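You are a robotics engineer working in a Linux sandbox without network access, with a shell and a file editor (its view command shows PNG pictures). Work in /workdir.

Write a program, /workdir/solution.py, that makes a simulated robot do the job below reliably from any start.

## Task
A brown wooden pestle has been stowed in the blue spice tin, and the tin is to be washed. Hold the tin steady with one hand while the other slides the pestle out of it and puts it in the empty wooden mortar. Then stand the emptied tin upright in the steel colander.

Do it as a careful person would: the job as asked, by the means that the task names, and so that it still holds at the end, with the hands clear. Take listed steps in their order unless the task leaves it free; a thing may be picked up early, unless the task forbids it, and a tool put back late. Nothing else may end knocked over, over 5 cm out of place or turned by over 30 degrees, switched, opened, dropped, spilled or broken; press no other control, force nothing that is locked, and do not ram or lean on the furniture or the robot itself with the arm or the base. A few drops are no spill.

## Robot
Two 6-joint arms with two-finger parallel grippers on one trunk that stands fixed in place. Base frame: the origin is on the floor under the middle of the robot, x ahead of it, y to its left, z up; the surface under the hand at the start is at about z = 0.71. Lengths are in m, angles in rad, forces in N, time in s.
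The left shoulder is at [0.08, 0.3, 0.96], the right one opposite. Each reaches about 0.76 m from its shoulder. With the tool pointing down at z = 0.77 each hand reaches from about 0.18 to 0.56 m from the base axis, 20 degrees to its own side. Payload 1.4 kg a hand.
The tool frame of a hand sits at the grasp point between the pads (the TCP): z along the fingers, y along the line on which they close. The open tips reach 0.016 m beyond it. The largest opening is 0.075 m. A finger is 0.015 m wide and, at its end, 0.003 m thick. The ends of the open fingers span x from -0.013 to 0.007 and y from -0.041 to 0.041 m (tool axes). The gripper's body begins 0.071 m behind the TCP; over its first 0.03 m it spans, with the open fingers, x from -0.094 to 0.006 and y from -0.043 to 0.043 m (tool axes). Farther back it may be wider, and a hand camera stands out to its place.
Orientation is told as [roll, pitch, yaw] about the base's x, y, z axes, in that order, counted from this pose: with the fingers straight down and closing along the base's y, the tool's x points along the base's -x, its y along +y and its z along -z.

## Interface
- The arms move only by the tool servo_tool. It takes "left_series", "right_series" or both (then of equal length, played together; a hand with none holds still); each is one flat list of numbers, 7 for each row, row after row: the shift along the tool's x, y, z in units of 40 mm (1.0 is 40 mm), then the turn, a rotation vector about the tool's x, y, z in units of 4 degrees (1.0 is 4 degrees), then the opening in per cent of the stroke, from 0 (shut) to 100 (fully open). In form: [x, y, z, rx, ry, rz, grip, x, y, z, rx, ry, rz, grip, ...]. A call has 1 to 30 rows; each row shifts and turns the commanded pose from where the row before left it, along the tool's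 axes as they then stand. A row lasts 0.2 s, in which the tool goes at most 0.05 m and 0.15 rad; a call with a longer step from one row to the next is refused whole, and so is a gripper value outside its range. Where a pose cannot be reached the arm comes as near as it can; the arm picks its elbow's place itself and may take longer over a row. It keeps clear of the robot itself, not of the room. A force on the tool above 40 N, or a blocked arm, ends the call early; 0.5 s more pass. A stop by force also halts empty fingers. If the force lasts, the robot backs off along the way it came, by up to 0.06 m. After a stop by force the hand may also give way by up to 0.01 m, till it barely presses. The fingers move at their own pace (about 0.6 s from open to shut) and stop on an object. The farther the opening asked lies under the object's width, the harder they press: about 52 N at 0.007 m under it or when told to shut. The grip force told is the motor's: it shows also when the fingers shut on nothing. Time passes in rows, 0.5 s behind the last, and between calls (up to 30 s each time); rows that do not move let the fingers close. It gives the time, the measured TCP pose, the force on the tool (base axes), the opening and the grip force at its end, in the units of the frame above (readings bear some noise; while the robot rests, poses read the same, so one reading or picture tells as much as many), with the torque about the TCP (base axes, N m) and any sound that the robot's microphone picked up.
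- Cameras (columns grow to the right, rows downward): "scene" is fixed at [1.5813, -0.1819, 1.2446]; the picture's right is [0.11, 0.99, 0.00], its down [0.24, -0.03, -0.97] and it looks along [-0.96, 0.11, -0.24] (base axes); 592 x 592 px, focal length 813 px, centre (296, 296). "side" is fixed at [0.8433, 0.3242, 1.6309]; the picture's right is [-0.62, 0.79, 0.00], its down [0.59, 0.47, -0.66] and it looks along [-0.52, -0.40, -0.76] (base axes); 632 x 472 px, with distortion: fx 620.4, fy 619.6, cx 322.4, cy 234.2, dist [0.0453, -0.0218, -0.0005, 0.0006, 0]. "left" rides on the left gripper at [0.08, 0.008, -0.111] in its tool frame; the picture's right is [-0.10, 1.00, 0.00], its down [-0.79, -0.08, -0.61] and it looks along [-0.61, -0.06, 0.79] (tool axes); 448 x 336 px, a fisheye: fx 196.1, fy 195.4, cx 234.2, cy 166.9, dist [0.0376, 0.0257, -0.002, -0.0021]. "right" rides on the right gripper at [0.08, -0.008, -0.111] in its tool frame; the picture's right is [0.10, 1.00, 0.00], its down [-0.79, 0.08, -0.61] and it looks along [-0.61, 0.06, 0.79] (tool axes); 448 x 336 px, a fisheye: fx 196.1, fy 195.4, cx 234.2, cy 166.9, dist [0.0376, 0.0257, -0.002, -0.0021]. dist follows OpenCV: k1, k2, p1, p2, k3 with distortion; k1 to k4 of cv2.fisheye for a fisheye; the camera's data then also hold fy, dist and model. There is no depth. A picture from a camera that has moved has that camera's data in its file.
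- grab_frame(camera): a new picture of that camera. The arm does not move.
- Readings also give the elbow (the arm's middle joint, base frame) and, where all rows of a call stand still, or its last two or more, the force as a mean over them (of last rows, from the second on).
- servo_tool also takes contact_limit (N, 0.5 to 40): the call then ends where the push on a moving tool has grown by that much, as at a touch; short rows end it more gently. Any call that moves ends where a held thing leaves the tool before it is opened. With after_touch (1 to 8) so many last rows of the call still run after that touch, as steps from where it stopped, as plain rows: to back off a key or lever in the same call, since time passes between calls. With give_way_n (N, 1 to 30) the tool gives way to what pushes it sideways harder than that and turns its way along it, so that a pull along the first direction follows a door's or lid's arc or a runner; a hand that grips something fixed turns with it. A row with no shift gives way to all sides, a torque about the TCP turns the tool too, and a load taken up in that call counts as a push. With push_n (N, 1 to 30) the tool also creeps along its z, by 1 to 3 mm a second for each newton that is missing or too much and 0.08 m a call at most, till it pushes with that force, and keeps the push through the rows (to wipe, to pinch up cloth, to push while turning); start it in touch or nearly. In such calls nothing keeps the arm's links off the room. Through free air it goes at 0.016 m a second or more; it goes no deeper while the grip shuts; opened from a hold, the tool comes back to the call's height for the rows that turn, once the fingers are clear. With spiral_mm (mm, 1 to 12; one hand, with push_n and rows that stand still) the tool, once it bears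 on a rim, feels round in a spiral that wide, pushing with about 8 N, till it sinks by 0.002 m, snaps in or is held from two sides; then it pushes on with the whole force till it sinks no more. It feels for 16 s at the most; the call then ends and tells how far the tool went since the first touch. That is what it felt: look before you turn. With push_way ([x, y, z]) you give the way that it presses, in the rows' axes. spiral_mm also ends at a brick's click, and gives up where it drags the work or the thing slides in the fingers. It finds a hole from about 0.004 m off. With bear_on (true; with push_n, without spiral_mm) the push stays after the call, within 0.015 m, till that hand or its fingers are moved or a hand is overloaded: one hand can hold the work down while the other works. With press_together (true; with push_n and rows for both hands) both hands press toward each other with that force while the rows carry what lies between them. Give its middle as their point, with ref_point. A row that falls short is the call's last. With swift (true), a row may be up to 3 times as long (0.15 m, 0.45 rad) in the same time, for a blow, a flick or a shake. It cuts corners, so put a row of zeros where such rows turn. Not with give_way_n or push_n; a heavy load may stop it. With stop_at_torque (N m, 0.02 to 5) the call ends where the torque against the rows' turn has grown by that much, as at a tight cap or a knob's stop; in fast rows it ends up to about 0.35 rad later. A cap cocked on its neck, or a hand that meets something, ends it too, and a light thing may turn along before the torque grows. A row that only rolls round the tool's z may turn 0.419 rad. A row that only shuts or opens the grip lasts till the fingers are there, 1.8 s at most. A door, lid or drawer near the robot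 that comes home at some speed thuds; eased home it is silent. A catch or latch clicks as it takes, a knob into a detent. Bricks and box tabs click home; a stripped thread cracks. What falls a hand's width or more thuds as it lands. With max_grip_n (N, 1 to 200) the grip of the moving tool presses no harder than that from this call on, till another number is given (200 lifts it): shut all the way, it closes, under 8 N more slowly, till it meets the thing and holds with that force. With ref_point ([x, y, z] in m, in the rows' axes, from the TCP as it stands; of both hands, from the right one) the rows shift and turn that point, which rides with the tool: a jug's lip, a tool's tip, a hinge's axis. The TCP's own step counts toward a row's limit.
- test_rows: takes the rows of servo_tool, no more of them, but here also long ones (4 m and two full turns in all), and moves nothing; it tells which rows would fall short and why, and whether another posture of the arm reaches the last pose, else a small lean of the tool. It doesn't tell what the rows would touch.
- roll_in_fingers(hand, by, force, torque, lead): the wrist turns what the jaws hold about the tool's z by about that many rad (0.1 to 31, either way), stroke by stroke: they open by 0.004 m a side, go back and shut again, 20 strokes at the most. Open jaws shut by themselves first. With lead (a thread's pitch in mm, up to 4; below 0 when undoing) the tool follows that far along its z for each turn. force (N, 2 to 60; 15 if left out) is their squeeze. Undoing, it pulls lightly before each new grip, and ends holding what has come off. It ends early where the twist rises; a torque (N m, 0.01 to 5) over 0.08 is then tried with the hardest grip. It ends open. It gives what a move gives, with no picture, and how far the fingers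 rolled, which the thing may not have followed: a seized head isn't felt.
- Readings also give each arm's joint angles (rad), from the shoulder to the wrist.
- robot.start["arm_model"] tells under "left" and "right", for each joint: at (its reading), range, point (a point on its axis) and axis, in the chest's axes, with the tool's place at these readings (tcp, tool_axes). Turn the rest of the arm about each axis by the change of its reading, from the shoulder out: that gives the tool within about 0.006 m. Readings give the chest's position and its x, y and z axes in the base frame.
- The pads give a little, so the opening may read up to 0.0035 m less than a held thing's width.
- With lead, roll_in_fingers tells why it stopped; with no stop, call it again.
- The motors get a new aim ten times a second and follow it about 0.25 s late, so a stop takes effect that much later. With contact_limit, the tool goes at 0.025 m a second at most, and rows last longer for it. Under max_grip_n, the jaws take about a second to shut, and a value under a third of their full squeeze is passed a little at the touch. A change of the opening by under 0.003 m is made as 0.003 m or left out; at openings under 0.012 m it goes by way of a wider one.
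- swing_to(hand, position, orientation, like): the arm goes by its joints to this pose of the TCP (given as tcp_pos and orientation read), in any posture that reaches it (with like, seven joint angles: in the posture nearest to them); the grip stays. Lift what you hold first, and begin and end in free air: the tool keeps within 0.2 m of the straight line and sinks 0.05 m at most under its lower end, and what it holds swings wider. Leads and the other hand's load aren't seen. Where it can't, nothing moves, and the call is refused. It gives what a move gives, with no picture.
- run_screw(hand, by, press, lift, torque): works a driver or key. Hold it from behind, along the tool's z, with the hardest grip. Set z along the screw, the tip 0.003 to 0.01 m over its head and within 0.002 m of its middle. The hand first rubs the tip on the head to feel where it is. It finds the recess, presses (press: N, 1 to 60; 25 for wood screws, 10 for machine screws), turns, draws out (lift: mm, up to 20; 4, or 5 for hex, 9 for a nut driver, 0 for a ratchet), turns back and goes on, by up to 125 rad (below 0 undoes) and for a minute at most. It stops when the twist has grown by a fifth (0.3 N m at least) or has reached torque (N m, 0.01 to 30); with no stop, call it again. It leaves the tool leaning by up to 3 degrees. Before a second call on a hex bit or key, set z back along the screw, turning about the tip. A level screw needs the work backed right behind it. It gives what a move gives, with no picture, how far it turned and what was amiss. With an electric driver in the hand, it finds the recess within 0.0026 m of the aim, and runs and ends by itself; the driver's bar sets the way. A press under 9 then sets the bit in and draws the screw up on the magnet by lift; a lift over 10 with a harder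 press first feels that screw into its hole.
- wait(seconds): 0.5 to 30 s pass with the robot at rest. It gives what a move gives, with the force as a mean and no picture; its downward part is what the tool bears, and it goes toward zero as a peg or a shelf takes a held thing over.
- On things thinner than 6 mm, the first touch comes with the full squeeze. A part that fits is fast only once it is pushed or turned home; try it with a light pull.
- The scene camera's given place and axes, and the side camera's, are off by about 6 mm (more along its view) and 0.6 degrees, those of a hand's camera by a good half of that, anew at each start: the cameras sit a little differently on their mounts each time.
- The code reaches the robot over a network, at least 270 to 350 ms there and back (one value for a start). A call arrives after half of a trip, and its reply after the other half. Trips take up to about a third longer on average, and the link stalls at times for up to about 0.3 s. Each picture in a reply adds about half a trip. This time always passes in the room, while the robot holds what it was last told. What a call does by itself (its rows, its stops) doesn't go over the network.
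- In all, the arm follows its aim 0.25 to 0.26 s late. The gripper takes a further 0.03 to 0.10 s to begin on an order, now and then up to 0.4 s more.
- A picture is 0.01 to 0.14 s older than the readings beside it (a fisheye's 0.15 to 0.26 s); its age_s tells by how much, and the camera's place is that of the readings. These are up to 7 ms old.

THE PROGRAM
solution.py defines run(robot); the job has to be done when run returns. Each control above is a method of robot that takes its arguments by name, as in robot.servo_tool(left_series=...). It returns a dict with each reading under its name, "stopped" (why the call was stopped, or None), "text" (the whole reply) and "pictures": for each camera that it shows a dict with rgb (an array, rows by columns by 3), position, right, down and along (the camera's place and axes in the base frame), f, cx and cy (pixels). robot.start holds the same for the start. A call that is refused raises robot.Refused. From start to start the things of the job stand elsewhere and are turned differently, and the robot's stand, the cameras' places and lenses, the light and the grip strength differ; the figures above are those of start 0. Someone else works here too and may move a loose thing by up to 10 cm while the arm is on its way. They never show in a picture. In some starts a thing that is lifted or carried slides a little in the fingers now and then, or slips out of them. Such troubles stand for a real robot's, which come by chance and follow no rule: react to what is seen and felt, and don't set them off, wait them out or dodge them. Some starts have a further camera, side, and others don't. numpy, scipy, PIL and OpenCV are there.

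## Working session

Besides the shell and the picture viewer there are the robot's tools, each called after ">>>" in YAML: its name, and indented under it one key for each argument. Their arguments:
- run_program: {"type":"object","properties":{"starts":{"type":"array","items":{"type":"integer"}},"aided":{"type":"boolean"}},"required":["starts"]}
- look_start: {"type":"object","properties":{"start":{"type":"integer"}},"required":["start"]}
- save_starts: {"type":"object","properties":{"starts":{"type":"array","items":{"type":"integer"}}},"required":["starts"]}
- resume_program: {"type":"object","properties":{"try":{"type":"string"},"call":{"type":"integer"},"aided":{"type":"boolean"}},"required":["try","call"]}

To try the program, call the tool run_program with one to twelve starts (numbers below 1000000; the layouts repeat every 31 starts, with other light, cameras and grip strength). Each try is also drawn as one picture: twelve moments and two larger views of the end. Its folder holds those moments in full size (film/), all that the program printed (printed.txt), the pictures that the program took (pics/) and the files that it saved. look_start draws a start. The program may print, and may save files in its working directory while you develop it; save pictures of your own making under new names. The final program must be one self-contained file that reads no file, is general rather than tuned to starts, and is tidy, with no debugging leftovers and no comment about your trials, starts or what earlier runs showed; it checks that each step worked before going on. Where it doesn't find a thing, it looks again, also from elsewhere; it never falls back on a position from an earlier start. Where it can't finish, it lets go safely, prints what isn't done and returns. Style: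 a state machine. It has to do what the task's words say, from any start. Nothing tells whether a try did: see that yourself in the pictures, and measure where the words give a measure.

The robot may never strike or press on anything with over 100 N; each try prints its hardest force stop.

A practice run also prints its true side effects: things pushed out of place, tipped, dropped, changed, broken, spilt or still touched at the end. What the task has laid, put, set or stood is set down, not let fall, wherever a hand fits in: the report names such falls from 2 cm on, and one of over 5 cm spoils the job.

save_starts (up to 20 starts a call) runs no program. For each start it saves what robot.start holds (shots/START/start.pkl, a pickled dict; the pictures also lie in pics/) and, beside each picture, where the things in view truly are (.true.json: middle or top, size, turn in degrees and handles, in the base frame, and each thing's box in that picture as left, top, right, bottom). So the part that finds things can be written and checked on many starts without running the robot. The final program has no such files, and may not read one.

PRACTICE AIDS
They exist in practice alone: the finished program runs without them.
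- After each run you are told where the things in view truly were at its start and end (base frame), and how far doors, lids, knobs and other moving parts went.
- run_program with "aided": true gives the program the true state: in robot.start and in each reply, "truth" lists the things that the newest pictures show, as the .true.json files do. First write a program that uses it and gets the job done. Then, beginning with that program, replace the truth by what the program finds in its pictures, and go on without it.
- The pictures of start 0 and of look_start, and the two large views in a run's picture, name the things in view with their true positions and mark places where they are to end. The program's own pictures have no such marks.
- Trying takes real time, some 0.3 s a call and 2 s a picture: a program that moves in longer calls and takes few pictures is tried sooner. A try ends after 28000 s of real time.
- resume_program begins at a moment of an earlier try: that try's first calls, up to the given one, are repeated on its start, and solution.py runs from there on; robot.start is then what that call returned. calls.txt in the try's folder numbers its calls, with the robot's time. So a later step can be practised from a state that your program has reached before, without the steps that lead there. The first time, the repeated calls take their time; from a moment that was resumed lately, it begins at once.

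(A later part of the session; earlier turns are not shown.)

```bash
cd /workdir; cat src/a_geom.py src/b_see.py
```

```text
"""Takes the pestle out of the spice tin, puts it in the mortar and stands the tin in the colander.

The outlines of the four things are fitted to all pictures at once, together with the true poses of the hands and the
cameras (Scene). Grips, places and ways are chosen by reach and clearance (Planner). A state machine (Job) does the
steps, checks each of them by sight and by the fingers' width, and looks afresh after any setback.
"""
from functools import cache
from itertools import combinations

import cv2
import numpy as np
from scipy.sparse.csgraph import dijkstra
from scipy.spatial.distance import cdist
from scipy.spatial.transform import Rotation

TABLE = 0.71  # the height of the table's top
OPEN = 0.075  # the fingers' largest opening
UP = np.array([0.0, 0.0, 1.0])
HANDS = ("left", "right")


# ---------------------------------------------------------------- geometry

def unit(v):
    return v / (np.linalg.norm(v, axis=-1, keepdims=True) + 1e-12)


def ramp(x, zero, one):
    return np.clip((x - zero) / (one - zero), 0.0, 1.0)


def turn(vector):
    return Rotation.from_rotvec(vector).as_matrix()


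def turn_of(matrix):
    return Rotation.from_matrix(matrix).as_rotvec()


def heading(v):
    return np.degrees(np.arctan2(v[1], v[0]))


def level(azimuth):
    return np.array([np.cos(np.radians(azimuth)), np.sin(np.radians(azimuth)), 0.0])


def pointing(azimuth, pitch):
    """Tool axes with the fingers along an azimuth, pitched down, closing level (degrees)."""
    z = level(azimuth) * np.cos(np.radians(pitch)) - UP * np.sin(np.radians(pitch))
    y = level(azimuth + 90)
    return np.column_stack([np.cross(y, z), y, z])


def leaning(azimuth, tilt):
    """The axes of a thing whose top leans that far toward the azimuth (degrees)."""
    return turn(np.radians(tilt) * level(azimuth + 90))


def along(corners, step):
    """Evenly spaced points on a polyline."""
    corners = np.asarray(corners, float)
    way = np.r_[0, np.cumsum(np.linalg.norm(np.diff(corners, axis=0), axis=1))]
    at = np.linspace(0, way[-1], max(2, int(way[-1] / step) + 1))
    return np.column_stack([np.interp(at, way, c) for c in corners.T])


def ring(radius, height, start=0.0, end=2 * np.pi, count=72):
    a = np.linspace(start, end, count, endpoint=False) + (end - start) / count / 2
    return np.column_stack([radius * np.cos(a), radius * np.sin(a), np.full(count, height)])


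class Pose:
    """A place p and axes R in the base frame."""

    def __init__(self, p, R=np.eye(3)):
        self.p, self.R = np.array(p, float), np.array(R, float)

    def out(self, local):
        return self.p + np.asarray(local) @ self.R.T

    def into(self, points):
        return (np.asarray(points) - self.p) @ self.R

    def then(self, other):
        return Pose(self.out(other.p), self.R @ other.R)

    def inverse(self):
        return Pose(-self.p @ self.R, self.R.T)

    def shifted(self, shift):
        return Pose(self.p + shift, self.R)

    def toward(self, other, part):
        return Pose(self.p + part * (other.p - self.p), turn(part * turn_of(other.R @ self.R.T)) @ self.R)

    @property
    def axis(self):
        return self.R[:, 2]

    @property
    def tilt(self):
        return np.degrees(np.arccos(np.clip(self.R[2, 2], -1, 1)))


class Body(Pose):
    """A pose to be fitted, with how far it may lie from its first guess (m and degrees)."""

    def __init__(self, pose, shift, angle):
        super().__init__(pose.p, pose.R)
        self.guess = Pose(pose.p, pose.R)
        self.spread = np.r_[np.broadcast_to(shift, 3), np.radians(np.broadcast_to(angle, 3))] + 1e-5


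# ---------------------------------------------------------------- colours
# A colour is (log brightness, log red/green, log blue/green).

def colours(rgb):
    logs = np.log(rgb + 8.0)
    return np.log(rgb.mean(-1) + 8.0), logs[..., 0] - logs[..., 1], logs[..., 2] - logs[..., 1]


def blue(c):
    return ramp(c[2], 0.03, 0.18) * ramp(c[1] + c[2], 0.08, 0.24) * ramp(c[1], 0.5, 0.35)


def brown(c):
    return ramp(c[1], 0.42, 0.60) * ramp(c[2], -0.15, -0.35)


def grey(c):
    return ramp(abs(c[1] - 0.04), 0.26, 0.14) * ramp(abs(c[2] + 0.02), 0.30, 0.16)


def blue_edge(inner, outer):
    return blue(inner) * ramp(inner[2] - outer[2] + 0.5 * np.minimum(inner[1] - outer[1], 0.2), 0.04, 0.2)


def brown_edge(inner, outer):
    return ramp(inner[1], 0.35, 0.55) * ramp(inner[1] - outer[1], 0.04, 0.22)


def hollow_edge(inner, outer):
    return ramp(inner[1], 0.25, 0.42) * ramp(outer[0] - inner[0], 0.08, 0.35)


def steel_edge(inner, outer):
    warmer = (outer[1] - outer[2]) - (inner[1] - inner[2])
    return grey(inner) * np.maximum(ramp(abs(warmer), 0.12, 0.45), 0.5 * ramp(inner[0] - outer[0], 0.2, 0.6))


def dark_edge(inner, outer):
    return grey(inner) * ramp(outer[0] - inner[0], 0.15, 0.5)


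def any_edge(inner, outer):
    return ramp(sum(abs(a - b) for a, b in zip(inner, outer)), 0.25, 0.7)


def finger_edge(inner, outer):
    warmer = (outer[1] - outer[2]) - (inner[1] - inner[2])
    dark = grey(inner) * ramp(inner[0], 5.0, 4.7)
    return dark * np.maximum(ramp(warmer, 0.1, 0.4), ramp(outer[0] - inner[0], 0.2, 0.6))


# ---------------------------------------------------------------- things
# Things are turned about their own z, with the foot at the origin. For an eye in these axes, outlines() gives
# curves as (points, a point on the inner side, edge test) and patches() gives (points, colour, weight).
# `wall` is the middle line (radius, height) of the solid part, which reaches `thick` to both sides of it.
# What is in a vessel rests on its `floor`, leans by about one of its `tilts` and shows through its `window`.
# A hand comes to a thing with its fingers `opening` apart, and goes on till the TCP is `bite` beyond its middle line.

def silhouette(profile, eye, step):
    """Points on the outline that an eye sees of a shape with this profile (radius, height)."""
    points = np.vstack([ring(r, h) for r, h in profile])
    ahead = unit(points.mean(0) - eye)
    across = unit(np.cross(ahead, [0.3, 0.2, 0.93]))
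    rays = points - eye
    flat = np.column_stack([rays @ across, rays @ np.cross(ahead, across)]) / np.maximum(rays @ ahead, 1e-3)[:, None]
    hull = cv2.convexHull((1000 * flat).astype(np.float32), returnPoints=False).ravel()
    return along(points[np.r_[hull, hull[0]]], step)


class Thing:
    """Something that rests on the table, sits in a vessel or is carried."""
    rests = (0,)  # the tilts at which it can rest on the table

    def __init__(self, *vessels):
        self.vessels = vessels  # those that it fits into
        self.base = None  # the vessel or the hand that it goes with
        self.local = None  # its pose in the axes of that base
        self.holder = None  # the hand that grips it
        self.stirred = True  # whether it may have been pushed since the last look
        self.seen = 0.0  # the share of its outline that the last look confirmed
        self.witnesses = 0  # how many cameras had a part in that

    @property
    def pose(self):
        return self.base.pose.then(self.local) if self.base else self.local

    @pose.setter
    def pose(self, pose):
        self.local = self.base.pose.inverse().then(pose) if self.base else Pose(pose.p, pose.R)

    @property
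    def carried(self):
        return self.base is not None and (self.base is self.holder or self.base.carried)

    @property
    def standing(self):
        return self.base is None and self.local.tilt < 10

    @property
    def lying(self):
        return self.base is None and self.local.tilt > 20

    def put(self, pose, base=None):
        """Notes that the thing is now at about this pose and goes with that base."""
        self.base, self.stirred = base, True
        self.pose = pose

    def body(self):
        """The pose for a fit, with how far the thing may have shifted and turned since the last look."""
        if self.carried:
            return Body(self.pose, 0.008, 4.0)
        if self.standing:
            return Body(self.pose, np.multiply((1, 1, 0), 0.03 if self.stirred else 0.003), 0.0)
        shift, angle = (np.array([0.006, 0.006, 0.002]), 4.0) if self.stirred else (np.full(3, 0.001), 0.3)
        if self.base and self.pose.tilt < 12 and abs(self.local.p[2] - self.base.floor) < 0.02:
            on_floor = Pose([*self.local.p[:2], self.base.floor], self.local.R)
            return Body(self.base.pose.then(on_floor), shift * (1, 1, 0), angle)
        return Body(self.pose, shift, angle)

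    def contains(self, thing):
        """Whether the thing's foot is in this vessel, with its top uppermost."""
        foot = self.pose.into(thing.pose.p)
        inside = np.hypot(foot[0], foot[1]) < self.radius and -0.01 < foot[2] < self.height + 0.01
        return inside and thing.pose.tilt < 75

    def hides(self, points, eye):
        """Which points lie in this vessel where the eye does not see them through its window."""
        points, eye = self.pose.into(points), self.pose.into(eye)
        inside = (np.hypot(points[..., 0], points[..., 1]) < self.radius) & (points[..., 2] < self.height + 0.01)
        part = (self.height - points[..., 2]) / np.maximum(eye[2] - points[..., 2], 1e-3)
        crossing = points + part[..., None] * (eye - points)
        return inside & (np.hypot(crossing[..., 0], crossing[..., 1]) >= self.window)

    @property
    def middle(self):
        return self.pose.out([0, 0, self.height / 2])

    def off_axis(self, points):
        """How far the points lie from the thing's middle line."""
        local = self.pose.into(points)
        return np.linalg.norm(local - np.clip(local[..., 2:], 0.0, self.height) * UP, axis=-1)

    def balls(self):
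        """Small balls (x, y, z, r) all round the thing, in its own axes."""
        return np.vstack([np.column_stack([ring(self.radius, h, count=10), np.full(10, 0.003)])
                          for h in np.linspace(0, self.height, 8)])

    def gap(self, balls):
        """The least distance between these balls and the thing."""
        local = self.pose.into(balls[:, :3])
        flat = np.column_stack([np.hypot(local[:, 0], local[:, 1]), local[:, 2]])[:, None] - self.wall[:-1]
        edges = np.diff(self.wall, axis=0)
        part = np.clip((flat * edges).sum(-1) / (edges ** 2).sum(-1), 0, 1)
        return (np.linalg.norm(flat - part[..., None] * edges, axis=-1).min(1) - balls[:, 3]).min() - self.thick


class Tin(Thing):
    name, radius, height, label = "tin", 0.036, 0.16, 0.14
    floor, tilts, window, rests = 0.004, (0,), 0.0, (0, 90)
    opening, bite = OPEN, -0.004
    wall, thick = np.array([(0, 0), (radius, 0), (radius, height)]), 0.0

    def outlines(self, eye):
        facing = np.arctan2(eye[1], eye[0])
        half = np.arccos(min(0.99, self.radius / np.hypot(eye[0], eye[1])))
        middle = np.array([0, 0, self.label / 2])
        curves = []
        for a in (facing - half, facing + half):
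            x, y = self.radius * np.cos(a), self.radius * np.sin(a)
            curves.append((along([(x, y, 0.008), (x, y, self.label - 0.005)], 0.004), middle, blue_edge))
        for h in (0.003, self.label):
            arc = ring(self.radius, h, facing - 0.85 * half, facing + 0.85 * half, 18)
            curves.append((arc, arc * [1, 1, 0] + middle, blue_edge))
        if eye[2] > self.height + np.hypot(eye[0], eye[1]):
            curves.append((ring(self.radius - 0.001, self.height, count=48), self.height * UP, dark_edge))
        return curves

    def patches(self, eye):
        facing = np.arctan2(eye[1], eye[0])
        front = np.vstack([ring(self.radius, h, facing - 1.0, facing + 1.0, 4) for h in np.linspace(0.015, 0.125, 6)])
        return [(front, blue, 1.0), (silhouette([(0.055, -0.02), (0.055, 0.16)], eye, 0.025), blue, -0.8)]


class Pestle(Thing):
    name, radius, height = "pestle", 0.020, 0.224
    opening, bite, rests = 0.065, 0.005, (90,)
    profile = [(0.009, 0.0), (0.017, 0.007), (0.021, 0.02), (0.022, 0.108), (0.020, 0.219), (0.014, 0.224)]
    waist = (0.108, 0.15, 0.219), (1.0, 0.89, 1.0)  # heights, and the share of that profile's radius there
    wall, thick = np.array([(0, 0.02), (0, height - 0.02)]), 0.022

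    def outlines(self, eye):
        points = silhouette(self.profile, eye, 0.004)
        points[:, :2] *= np.interp(points[:, 2:], *self.waist)
        return [(points, points * [0, 0, 0.9] + [0, 0, 0.011], brown_edge)]

    def patches(self, eye):
        inside = silhouette([(0.008, 0.012), (0.008, self.height - 0.012)], eye, 0.02)
        around = silhouette([(0.038, -0.012), (0.036, self.height + 0.012)], eye, 0.02)
        return [(inside, brown, 1.0), (around, brown, -1.0)]


class Mortar(Thing):
    name, radius, height, mouth = "mortar", 0.078, 0.103, 0.061
    floor, tilts, window = 0.027, (30, 48), 0.0
    profile = [(0.052, 0.0), (0.061, 0.012), (0.068, 0.035), (0.073, 0.065), (0.077, 0.092), (0.074, 0.100)]
    wall, thick = np.array([(0, 0.018), (0.05, 0.018), (0.062, 0.045), (0.069, 0.094)]), 0.009

    def outlines(self, eye):
        curves = [(silhouette(self.profile, eye, 0.008), np.array([0, 0, 0.05]), brown_edge)]
        if eye[2] > self.height + 0.2 * np.hypot(eye[0], eye[1]):
            curves.append((ring(self.mouth, 0.101, count=48), np.array([0, 0, 0.101]), hollow_edge))
        return curves

    def seat(self, azimuth):
        """How a pestle comes to rest that leans toward the azimuth: on the rim, with its foot at the far wall."""
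        return Pose(self.pose.out(0.035 * UP - 0.05 * level(azimuth)), leaning(azimuth, 50))

    def patches(self, eye):
        inside = np.vstack([silhouette([(0.04, 0.01), (0.066, 0.092)], eye, 0.02), ring(0.03, 0.06, count=6)])
        return [(inside, brown, 1.0), (silhouette([(0.075, -0.015), (0.1, 0.115)], eye, 0.025), brown, -0.8)]


class Colander(Thing):
    """Its wall has a brim as wide as the handles, whichever way they point."""
    name, radius, height = "colander", 0.118, 0.120
    floor, tilts, window = 0.022, (0, 35, 55, 75), 0.108
    wall = np.array([(0, 0.022), (0.055, 0.022), (0.09, 0.05), (0.108, 0.085), (0.116, 0.119), (0.147, 0.122)])
    thick = 0.003

    def outlines(self, eye):
        return [(ring(self.radius, self.height), np.array([0, 0, self.height]), steel_edge)]

    def patches(self, eye):
        inside = np.vstack([ring(0.1, self.height, count=24), ring(0.05, self.height, count=8)])
        return [(inside, grey, 1.0), (ring(0.14, self.height, count=32), grey, -1.0)]


class Mouth:
    """The bare band round the tin's open end, in the tin's axes."""
    vessels = ()

    def outlines(self, eye):
        return [(ring(Tin.radius, Tin.height, count=40), np.array([0, 0, Tin.height - 0.01]), any_edge)]


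class Fingers:
    """The edges of a hand's open fingers that its own camera sees, in the tool's axes."""
    vessels = ()
    inner = [(-0.001, 0.0375, 0.0145), (-0.007, 0.0375, 0.012), (-0.021, 0.0375, -0.004), (-0.039, 0.0385, -0.024)]
    outer = [(0.005, 0.0413, 0.012), (0.005, 0.0442, -0.005), (0.005, 0.0532, -0.030), (0.005, 0.0592, -0.045)]

    def outlines(self, eye):
        return [(along(np.multiply(edge, [1, side, 1]), 0.003), np.array([0.005, side * 0.040, -0.03]), finger_edge)
                for edge in (self.inner, self.outer) for side in (-1, 1)]


# ---------------------------------------------------------------- pictures

class View:
    """A picture whose camera rides at `mount` on `body`."""

    def __init__(self, picture, body, mount):
        self.lens, self.body, self.mount = picture, body, mount
        self.screen, self.maps = None, {}
        self.rgb = cv2.GaussianBlur(picture["rgb"].astype(np.float32), (0, 0), 0.6)
        self.soft = cv2.GaussianBlur(self.rgb, (0, 0), 1.2)
        self.focal = picture["f"]

    @property
    def camera(self):
        return self.body.then(self.mount)

    def project(self, points):
        lens, q = self.lens, self.camera.into(points)
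        k = lens.get("dist")
        if lens.get("model") == "fisheye":
            r = np.hypot(q[..., 0], q[..., 1]) + 1e-12
            a = np.minimum(np.arctan2(r, q[..., 2]), 1.6)
            scale = a * (1 + a ** 2 * np.polyval(k[::-1], a ** 2)) / r
            x, y = q[..., 0] * scale, q[..., 1] * scale
        else:
            x, y = (np.clip(q[..., i] / np.maximum(q[..., 2], 1e-3), -1.5, 1.5) for i in (0, 1))
            if k is not None:
                rr = x * x + y * y
                scale = 1 + rr * (k[0] + rr * (k[1] + rr * k[4]))
                x, y = (x * scale + 2 * k[2] * x * y + k[3] * (rr + 2 * x * x),
                        y * scale + 2 * k[3] * x * y + k[2] * (rr + 2 * y * y))
        return np.stack([self.focal * x + lens["cx"], lens.get("fy", self.focal) * y + lens["cy"]], -1)

    def sample(self, image, pixels):
        flat = pixels.reshape(-1, pixels.shape[-2], 2).astype(np.float32)
        values = cv2.remap(image, flat[..., 0], flat[..., 1], cv2.INTER_LINEAR, borderMode=cv2.BORDER_REPLICATE)
        return values.reshape(pixels.shape[:-1] + image.shape[2:])

    def map(self, colour):
        if colour not in self.maps:
            self.maps[colour] = colour(colours(self.soft)).astype(np.float32)
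        return self.maps[colour]

    def shows(self, points, pixels, vessels):
        """Which points lie in the picture and are hidden neither by the robot nor in these vessels."""
        rows, columns = self.rgb.shape[:2]
        seen = (pixels > 3).all(-1) & (pixels < [columns - 4, rows - 4]).all(-1)
        if self.lens.get("model") == "fisheye":
            seen &= np.hypot(pixels[..., 0] - self.lens["cx"], pixels[..., 1] - self.lens["cy"]) < 1.12 * self.focal
        if self.screen is not None:
            far = np.linalg.norm(points - self.camera.p, axis=-1)
            spot = np.clip(pixels.astype(int), 0, [columns - 1, rows - 1])
            seen &= far < self.screen[spot[..., 1], spot[..., 0]]
        for vessel in vessels:
            seen &= ~vessel.hides(points, self.camera.p)
        return seen

    def hide_behind(self, balls):
        """Notes for each pixel how far off the nearest of these balls is."""
        self.screen = np.full(self.rgb.shape[:2], 9.0, np.float32)
        far = np.linalg.norm(balls[:, :3] - self.camera.p, axis=1)
        pixels = self.project(balls[:, :3])
        ahead = self.camera.into(balls[:, :3])[:, 2] > 0.02
        for i in np.argsort(-far):
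            if ahead[i]:
                size = int(self.focal * balls[i, 3] / far[i]) + 3
                cv2.circle(self.screen, tuple(int(v) for v in pixels[i]), size, float(far[i]) - 0.05, -1)


class Sighting:
    """The outline of one shape, at one body, in one view. It may lie `slack` (m) from where it is expected."""

    def __init__(self, view, shape, body, slack):
        self.view, self.shape, self.body, self.slack = view, shape, body, slack
        self.scale = view.focal / np.linalg.norm(body.p - view.camera.p)  # pixels to the metre
        self.offset = np.zeros(2)
        self.support, self.count = 0.0, 0

    def trace(self):
        """The visible outline as it is expected: own points, pixels, outward normals and edge tests."""
        view, parts = self.view, []
        for points, inner, test in self.shape.outlines(self.body.into(view.camera.p)):
            world = self.body.out(points)
            pixels = view.project(world)
            normals = unit(np.gradient(pixels, axis=0))[:, ::-1] * [1, -1]
            inward = view.project(self.body.out(points + 0.1 * (inner - points))) - pixels
            normals *= -np.sign((normals * inward).sum(1, keepdims=True))
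            keep = view.shows(world, pixels + self.offset, self.shape.vessels)
            if keep.any():
                parts.append((points[keep], pixels[keep] + self.offset, normals[keep], test))
        return parts

    def slide(self, reach):
        """Slides the outline over the picture by up to `reach` pixels to where it fits best, and tells how well."""
        steps = np.arange(-int(reach / 2), int(reach / 2) + 1) * 2.0
        shifts = np.stack(np.meshgrid(steps, steps), -1).reshape(-1, 1, 2)
        score = np.zeros(len(shifts))
        for _, pixels, normals, test in self.trace():
            inner, outer = (self.view.sample(self.view.soft, pixels + shifts + d * normals) for d in (-2.5, 2.5))
            score += test(colours(inner), colours(outer)).sum(1)
        score *= 1 - 0.15 * (shifts[:, 0] ** 2).sum(1) / reach ** 2
        self.offset = shifts[score.argmax(), 0] if score.max() > 0 else np.zeros(2)
        return score.max()

    def measure(self, reach):
        """Finds, across each point of the outline, the best edge within `reach` pixels."""
        way = np.arange(-reach - 3.5, reach + 3.6, 0.5)
        found = []
        for points, pixels, normals, test in self.trace():
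            rgb = self.view.sample(self.view.rgb, pixels[:, None] + way[:, None] * normals[:, None])
            last = len(way) - 7

            def at(shift):
                return rgb[:, 7 + shift:last + shift]

            change = at(2) + at(1) - at(-1) - at(-2)
            slope = np.sqrt(((change - 0.6 * change.mean(-1, keepdims=True)) ** 2).sum(-1))
            match = test(colours((at(-3) + at(-5)) / 2), colours((at(3) + at(5)) / 2))
            peak = np.zeros_like(match)
            peak[:, 1:-1] = (slope[:, 1:-1] >= slope[:, :-2]) & (slope[:, 1:-1] > slope[:, 2:])
            match = match * peak * slope / (slope + 12)
            best = np.clip((match * (1 - 0.4 * (way[7:last] / reach) ** 2)).argmax(1), 1, last - 9)
            each = np.arange(len(best))
            a, b, c = (slope[each, best + d] for d in (-1, 0, 1))
            across = way[7 + best] + 0.5 * np.clip((a - c) / np.minimum(2 * (a - 2 * b + c), -1e-6), -0.5, 0.5)
            found.append((points, pixels + across[:, None] * normals, normals, ramp(match[each, best], 0.1, 0.5)))
        self.offset = np.zeros(2)
        self.count = sum(len(part[0]) for part in found)
        if found:
            self.points, self.edges, self.normals, self.weights = map(np.concatenate, zip(*found))

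    def misses(self, shift=0.0):
        """How many pixels the outline lies beside the edges found."""
        return ((self.view.project(self.body.out(self.points) + shift) - self.edges) * self.normals).sum(1)


def adjust(sightings, tolerance):
    """Moves the bodies of things and cameras so that the outlines meet their edges."""
    bodies = list({id(b): b for s in sightings for b in (s.body, s.view.body)}.values())
    slot = {id(b): np.arange(6 * i, 6 * i + 6) for i, b in enumerate(bodies)}
    firmness = np.concatenate([b.spread for b in bodies]) ** -2.0
    for _ in range(4):
        normal = np.diag(firmness)
        pull = -firmness * np.concatenate([np.r_[b.p - b.guess.p, turn_of(b.R @ b.guess.R.T)] for b in bodies])
        for s in sightings:
            if not s.count:
                continue
            miss = s.misses()
            slope = np.column_stack([s.misses(d) - miss for d in 1e-5 * np.eye(3)]) / 1e-5
            world = s.body.out(s.points)
            rows = np.hstack([slope, np.cross(world - s.body.p, slope),
                              -slope, -np.cross(world - s.view.body.p, slope)])
            weight = s.weights / (1 + (miss / tolerance) ** 2) ** 2 / max(1.5, tolerance) ** 2
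            both = np.r_[slot[id(s.body)], slot[id(s.view.body)]]
            normal[np.ix_(both, both)] += rows.T @ (weight[:, None] * rows)
            pull[both] -= rows.T @ (weight * miss)
        step = np.linalg.solve(normal, pull)
        for b in bodies:
            b.p, b.R = b.p + step[slot[id(b)][:3]], turn(step[slot[id(b)][3:]]) @ b.R


def fit(sightings):
    """Fits the sightings together and notes how many points of each outline lie on their edge."""
    for s in sightings:
        s.slide(np.clip(s.slack * s.scale + 1.5 * s.view.focal * s.view.body.spread[3:].max(), 4, 44))
    coarse_to_fine = (0.008, 6, (40, 15, 6)), (0.008, 6, (6, 3)), (0, 6, (3,)), (0, 4, (2,)), (0, 3, (1.5,))
    for metres, pixels, tolerances in coarse_to_fine:
        for s in sightings:
            s.measure(int(np.clip(metres * s.scale, pixels, 14)))
        for tolerance in tolerances:
            adjust(sightings, tolerance)
    for s in sightings:
        s.support = (s.weights * (abs(s.misses()) < 1.5)).sum() if s.count else 0.0


def search(views, shape, spots, R=np.eye(3)):
    """How well the views show the shape's colours with its foot at each of the spots and its axes as R."""
    total, shown = np.zeros(len(spots)), np.zeros(len(spots))
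    cells = np.floor(spots[:, :2] / 0.12) @ [1, 1000]
    for view in views:
        for cell in np.unique(cells):
            here = cells == cell
            score, share = 0.0, 1.0
            for points, colour, weight in shape.patches((view.camera.p - spots[here].mean(0)) @ R):
                world = spots[here, None] + points @ R.T
                pixels = view.project(world)
                seen = view.shows(world, pixels, shape.vessels)
                values = view.sample(view.map(colour), pixels)
                score = score + weight * (values * seen).sum(1) / np.maximum(seen.sum(1), 1)
                share = np.minimum(share, seen.mean(1))
            total[here] += score * share
            shown[here] += share
    return total / (shown + 0.5)
```

```bash
cd /workdir; cat src/c_arm.py src/d_hand.py src/e_world.py
```

```text
# ---------------------------------------------------------------- the robot's shape

def balls_on(corners, radius):
    points = along(corners, 0.7 * radius)
    return np.column_stack([points, np.full(len(points), radius)])


@cache
def hand_balls(width):
    """Balls (x, y, z, r) that fill a hand, in the tool's axes."""
    fingers = []
    for z, back in zip((0.013, 0.005, -0.005, -0.017, -0.030, -0.043, -0.056),
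                       (-0.007, -0.012, -0.019, -0.029, -0.040, -0.058, -0.085)):
        r = np.interp(z, [-0.056, -0.005, 0.013], [0.012, 0.005, 0.003])
        for side in (-1, 1):
            fingers.append(balls_on([(0.006 - r, side * (width / 2 + r), z), (back, side * (width / 2 + r), z)], r))
    palm = [balls_on([(x, -0.036, -0.072), (x, 0.036, -0.072)], 0.012) for x in np.linspace(-0.085, -0.003, 6)]
    motor = balls_on([(-0.044, 0, -0.1), (-0.044, 0, -0.18)], 0.031)
    wrist = balls_on([(-0.1, 0, -0.16), (-0.1, 0, -0.17)], 0.055)
    bracket = balls_on([(-0.014, 0, -0.118), (0.08, 0, -0.118)], 0.008)
    camera = balls_on([(0.088, -0.007, -0.119), (0.088, 0.007, -0.119)], 0.016)
    return np.vstack([*fingers, *palm, motor, wrist, bracket, camera])


def placed(balls, pose):
    return np.column_stack([pose.out(balls[:, :3]), balls[:, 3]])


def apart(these, those):
    """The least distance between two sets of balls."""
    return (cdist(these[:, :3], those[:, :3]) - these[:, 3:] - those[:, 3]).min()


class Chain:
    """The joints of one arm."""

    def __init__(self, model, chest):
        self.used = used = [i for i, axis in enumerate(model["axis"]) if np.any(axis)]
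        self.rest = np.array(model["at"])[used]
        self.limits = np.array(model["range"])[used]
        self.points = chest.out(np.array(model["point"])[used])
        self.axes = unit(np.array(model["axis"])[used] @ chest.R.T)
        self.tool = chest.then(Pose(model["tcp"], Rotation.from_matrix(np.transpose(model["tool_axes"])).as_matrix()))

    def forward(self, angles):
        """The tool's pose and each joint's point and axis."""
        moved, points, axes = Pose(np.zeros(3)), [], []
        for R, point, axis in zip(turn(self.axes * (angles - self.rest)[:, None]), self.points, self.axes):
            points.append(moved.out(point))
            axes.append(moved.R @ axis)
            moved = moved.then(Pose(point - R @ point, R))
        return moved.then(self.tool), np.array(points), np.array(axes)

    def solve(self, goal, angles=None, margin=1.0):
        """Joint angles that reach the goal with the elbow bent and clear of the joints' ends, or None."""
        angles = self.rest.copy() if angles is None else angles.copy()
        lowest, highest = (self.limits + np.multiply(margin, (0.1, -0.1))).T
        for _ in range(25):
            tool, points, axes = self.forward(angles)
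            miss = np.r_[goal.p - tool.p, 0.2 * turn_of(goal.R @ tool.R.T)]
            if np.linalg.norm(miss) < 1e-4:
                return angles if self.bend(points) > 0.02 * margin else None
            slope = np.vstack([np.cross(axes, tool.p - points).T, 0.2 * axes.T])
            step = np.linalg.solve(slope.T @ slope + 1e-4 * np.eye(len(angles)), slope.T @ miss)
            angles = np.clip(angles + step / max(1.0, 2 * abs(step).max()), lowest, highest)
        return None

    @staticmethod
    def bend(points):
        """The share by which the arm, with its joints at these points, is shorter than when stretched."""
        return 1 - np.linalg.norm(points[3] - points[1]) / np.linalg.norm(np.diff(points[1:4], axis=0), axis=1).sum()

    def cramp(self, angles):
        """Grows quickly as a joint nears its end or the arm its full stretch."""
        to_end, bend = abs(self.limits - angles[:, None]).min(), self.bend(self.forward(angles)[1])
        return 3 * np.exp(-to_end / 0.1) + 2 * np.exp(-bend / 0.015)

    def balls(self, angles):
        return balls_on(self.forward(angles)[1][1:5], 0.04)


# ---------------------------------------------------------------- moving

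class Trouble(Exception):
    """A step did not work."""


def row(step, opening):
    """A step in the tool's axes as a row of servo_tool."""
    return [*(step.p / 0.04), *(np.degrees(turn_of(step.R)) / 4), 100 * opening / OPEN]


def span(a, b):
    """How far two poses lie apart (m), a turn counting as a way."""
    return max(np.linalg.norm(b.p - a.p), 0.28 * np.linalg.norm(turn_of(b.R @ a.R.T)))


class Hand:
    """One arm: what it reads, where it truly is, and how it is moved."""
    PLAY = np.array([0.004, 0.012, 0.0045, 0.0045, 0.005, 0.0045])  # how far friction lets a joint trail its aim

    def __init__(self, robot, name):
        self.robot, self.name = robot, name
        chest = Pose(robot.start["chest position"], np.transpose(robot.start["chest axes"]))
        self.chain = Chain(robot.start["arm_model"][name], chest)
        self.side = side = 1 if name == "left" else -1
        self.park = Pose(chest.out([0.30, side * 0.32, 0.09]), pointing(-side * 15, 65))
        self.error = Pose(np.zeros(3))  # the true pose against the read one, as last seen
        self.looks = []  # the joint angles and the error at each look
        self.trail = np.zeros(6)  # how far each joint now trails its aim
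        self.opening = OPEN
        self.holds = self.mount = None
        self.failed = []  # grips that did not work
        self.read(robot.start)

    def read(self, reply):
        name = self.name
        axes = Rotation.from_euler("xyz", reply[name + "_orientation"]).as_matrix() @ np.diag([-1.0, 1.0, -1.0])
        self.reading = Pose(reply[name + "_tcp_pos"], axes)
        self.angles = np.array(reply[name + "_joint angles"])[self.chain.used]
        self.width = reply[name + "_grip_width"]
        self.shape = hand_balls(self.width)

    def true(self, reading):
        return Pose(reading.p + self.error.p, self.error.R @ reading.R)

    @property
    def pose(self):
        return self.true(self.reading)

    @pose.setter
    def pose(self, seen):
        self.error = Pose(seen.p - self.reading.p, seen.R @ self.reading.R.T)
        self.looks = [*self.looks, (self.angles, self.error)]

    def body(self):
        """The pose for a fit, with the error that was seen in the most similar posture.
        The more the joints have turned since the last look, the less sure it is."""
        change = 1.0
        if self.looks:
            turned = np.array([abs(self.angles - angles).max() for angles, _ in self.looks])
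            change = min(change, 2 * turned[-1])
            self.error = self.looks[-1 if turned[-1] < turned.min() + 0.2 else turned.argmin()][1]
        return Body(self.pose, 0.002 + 0.005 * change, 0.5 + 2.0 * change)

    def outward(self, point):
        """The heading from the shoulder to the point."""
        return heading(point - self.chain.points[0])

    def solve(self, pose, near=None, margin=1.0):
        return self.chain.solve(Pose(pose.p - self.error.p, self.error.R.T @ pose.R), near, margin)

    def balls(self, angles=None):
        pose = self.pose if angles is None else self.true(self.chain.forward(angles)[0])
        return np.vstack([self.chain.balls(self.angles if angles is None else angles), placed(self.shape, pose)])

    def send(self, rows, **options):
        reply = self.robot.servo_tool(**{self.name + "_series": [float(v) for r in rows for v in r]}, **options)
        self.read(reply)
        return reply["stopped"] or next((text for key, text in reply.items() if "out of reach" in key), None)

    def grips(self, thing):
        """Whether the fingers stand as far apart as the thing is wide."""
        return -0.011 < self.width - 2 * thing.radius < 0.006 and self.opening == 0.0

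    def grip(self, opening):
        self.opening = opening
        self.send([row(Pose(np.zeros(3)), opening)] * 3)

    def line(self, goals, pace):
        """Joint angles along straight lines through the goals, `pace` (m) apart."""
        path, last = [self.angles], self.pose
        for goal in goals:
            count = int(span(last, goal) / pace) + 1
            for i in range(count):
                path.append(self.solve(last.toward(goal, (i + 1) / count), path[-1], margin=0.0))
                if path[-1] is None:
                    raise Trouble(f"the {self.name} hand cannot reach {np.round(goal.p, 2)}")
            last = goal
        return path[1:]

    def follow(self, path, **options):
        """Runs along the joint angles, leading each joint by as much as it trails. Returns why it stopped, or None."""
        moved, trail, rows = self.angles, self.trail, []
        aim = self.chain.forward(moved + trail)[0]
        for angles, after in zip(path, [*path[1:], path[-1]]):
            going = abs(after - moved) > 0.003
            trail = np.where(going, np.sign(after - moved) * self.PLAY, trail)
            moved = np.where(going, angles, moved)
            last, aim = aim, self.chain.forward(moved + trail)[0]
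            poses = [last.toward(aim, part) for part in np.linspace(0, 1, int(span(last, aim) / 0.04) + 2)]
            rows += [row(a.inverse().then(b), self.opening) for a, b in zip(poses, poses[1:])]
        stopped = None
        while rows and not stopped:
            stopped, rows = self.send(rows[:30], **options), rows[30:]
        self.trail = trail * (not stopped)
        if not stopped and span(self.reading, self.chain.forward(path[-1])[0]) > 0.035:
            return "it did not get there"
        return stopped


# ---------------------------------------------------------------- the scene

def camera_pose(picture):
    axes = np.column_stack([picture["right"], picture["down"], picture["along"]])
    return Pose(picture["position"], Rotation.from_matrix(axes).as_matrix())


def grid(middle, reach, step=0.01):
    x, y = np.meshgrid(*(np.arange(-int(r / step), int(r / step) + 1) * step for r in np.broadcast_to(reach, 2)))
    return middle + np.column_stack([x.ravel(), y.ravel(), np.zeros(x.size)])


def snapshot(objects):
    return [(each, dict(vars(each))) for each in objects]


def restore(saved):
    for each, fields in saved:
        vars(each).update(fields)


class Scene:
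    """Where the things and the hands are, as the cameras show it."""
    WHOLE_TABLE = grid(np.array([0.57, 0.0, TABLE]), (0.33, 0.6))
    SURE, LIKELY, FOUND = 0.33, 0.24, 0.15  # shares of a thing's outline

    def __init__(self, robot, hands):
        self.robot, self.hands = robot, hands
        self.mortar, self.colander = Mortar(), Colander()
        self.tin = Tin(self.mortar, self.colander)
        self.pestle = Pestle(self.tin, self.mortar, self.colander)
        self.things = self.mortar, self.colander, self.tin, self.pestle
        pictures = robot.start["pictures"]
        self.fixed = {name: Body(camera_pose(pictures[name]), 0.006, 0.5) for name in pictures if name not in HANDS}
        for hand in hands:
            self.learn_mount(hand, pictures[hand.name])

    @staticmethod
    def learn_mount(hand, picture):
        """Finds where the hand's camera sits from where it sees the open fingers."""
        origin = Pose(np.zeros(3))
        hand.mount = Body(hand.reading.inverse().then(camera_pose(picture)), 0.003, 0.4)
        fit([Sighting(View(picture, hand.mount, origin), Fingers(), Body(origin, 0, 0), 0.006)])

    def views(self, hands):
        """New pictures from the fixed cameras and from those of these hands."""
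        cameras = [(name, body, Pose(np.zeros(3))) for name, body in self.fixed.items()]
        cameras += [(hand.name, hand.body(), hand.mount) for hand in hands]
        robot = np.vstack([hand.balls() for hand in self.hands])
        views = {}
        for name, body, mount in cameras:
            views[name] = View(self.robot.grab_frame(camera=name)["pictures"][name], body, mount)
            views[name].hide_behind(robot)
        return views

    def other(self, hand):
        return self.hands[1 - self.hands.index(hand)]

    def refine(self, views):
        """Fits the things and the hands to the views."""
        sightings = {}
        for thing in self.things:
            body, slack = thing.body(), 0.025 if thing.carried else 0.015
            sightings[thing] = [Sighting(view, thing, body, slack) for view in views.values()]
        fit(sum(sightings.values(), []))
        for hand in self.hands:
            if hand.name in views:
                hand.pose = views[hand.name].body
        for thing, its in sightings.items():
            thing.pose, thing.stirred = its[0].body, False
            thing.seen = sum(s.support for s in its) / (sum(s.count for s in its) + 20)
            thing.witnesses = sum(s.support > 8 for s in its)

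    def stir(self, thing):
        """Notes that the thing, and so whatever is in it, may have been pushed."""
        for each in self.things:
            each.stirred |= thing in (each, each.base)

    def settle(self, thing, views, guesses):
        """Tries guesses (pose, base) for a thing, and takes one only where the views bear it out clearly better.
        One camera alone cannot tell depth: it will only do for the first good guess in a vessel or a hand."""
        parts = [*self.things, *self.hands, *(view.body for view in views.values())]
        first = best = snapshot(parts)
        to_beat = max(self.LIKELY, 1.2 * thing.seen)
        for pose, base in guesses:
            thing.put(pose, base)
            self.stir(thing)
            self.refine(views)
            if thing.seen > to_beat and (thing.witnesses > 1 or (base and best is first)):
                best, to_beat = snapshot(parts), 1.2 * thing.seen
            restore(first)
        restore(best)

    def guesses(self, thing, views):
        """Where the thing may be, in each vessel and on the table, at each likely tilt:
        of the poses that its colours suggest, the best one and the one whose outline fits best."""
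        def outline_fit(pose):
            sightings = (Sighting(view, thing, Body(pose, 0, 0), 0.01) for view in views.values())
            return sum(s.slide(np.clip(s.slack * s.scale, 3, 20)) for s in sightings)

        kinds = [(vessel, grid(vessel.pose.out([0, 0, vessel.floor]), 0.7 * vessel.radius), tilt)
                 for vessel in thing.vessels for tilt in vessel.tilts]
        kinds += [(None, self.WHOLE_TABLE[::2 if tilt else 1], tilt) for tilt in thing.rests]
        for base, spots, tilt in kinds:
            found = {}
            for azimuth in range(0, 360 if tilt else 1, 20):
                R = leaning(azimuth, tilt)
                feet = spots + thing.radius * np.sin(np.radians(tilt)) * UP
                scores = search(views.values(), thing, feet, R)
                if base:
                    scores *= base.off_axis(feet + thing.height / 2 * R[:, 2]) < 0.7 * base.radius
                if scores.max() > 0.15:
                    found[Pose(feet[scores.argmax()], R)] = scores.max()
            if found:
                for pose in dict.fromkeys([max(found, key=found.get), max(found, key=outline_fit)]):
                    yield pose, base

    def turn_mouth_right(self, views):
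        """The tin's label looks the same either way round; the open end is the one with the bare band."""
        def support(pose):
            sightings = [Sighting(view, Mouth(), Body(pose, 0, 0), 0.0) for view in views.values()]
            for sighting in sightings:
                sighting.measure(2)
            return sum(sighting.weights.sum() for sighting in sightings if sighting.count)

        tin = self.tin
        tin.pose = max(tin.pose, tin.pose.then(Pose((tin.label + 0.003) * UP, leaning(0, 180))), key=support)

    def update(self, views):
        """Fits everything to the views, and follows a standing thing whose colours show that it was shifted."""
        self.refine(views)
        for thing in self.things:
            if thing.standing and not thing.holder:
                spots = grid(thing.pose.p, 0.13)
                scores = search(views.values(), thing, spots)
                if scores.max() > max(0.2, scores[thing.off_axis(spots) < 0.012].max() + 0.05):
                    self.settle(thing, views, [(Pose(spots[scores.argmax()]), None)])

    def look(self, hand):
        """Brings the things and this hand up to date, also where its load has slid or swung in the fingers."""
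        views, thing = self.views([hand]), hand.holds
        self.update(views)
        if thing and thing.carried:
            self.settle(thing, views, [(thing.pose.then(Pose(slid * UP)), hand) for slid in (-0.03, -0.06)])
            if thing.seen < self.LIKELY:
                swings = [Pose(np.zeros(3), leaning(0, angle)) for angle in (15, -15, 30, -30)]
                self.settle(thing, views, [(hand.pose.then(swing).then(thing.local), hand) for swing in swings])

    def survey(self):
        """Looks all over the table for whatever no hand holds. Returns the names of the things not found."""
        views = self.views(self.hands)
        if self.pestle.local is None:
            for thing in (self.mortar, self.colander, self.tin):
                thing.put(Pose(self.WHOLE_TABLE[search(views.values(), thing, self.WHOLE_TABLE).argmax()]))
            self.pestle.put(self.tin.pose.shifted(self.tin.floor * UP), self.tin)
        self.refine(views)
        self.update(views)
        for thing in self.things:
            if (thing.seen < self.SURE or thing.lying) and not thing.holder:
                self.settle(thing, views, self.guesses(thing, views))
        if self.tin.pose.tilt > 20 and not self.tin.holder:
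            self.turn_mouth_right(views)
        missing = [thing.name for thing in self.things if thing.seen < self.FOUND and not thing.holder]
        if not missing:
            self.fixed = {name: Body(body, 0.0005, 0.03) for name, body in self.fixed.items()}
        return missing

    def room(self, balls, ignoring=()):
        """The least distance between these balls and the table or a thing that is not carried."""
        gaps = [thing.gap(balls) for thing in self.things if not thing.carried and thing not in ignoring]
        return min((balls[:, 2] - balls[:, 3]).min() - TABLE, *gaps)
```

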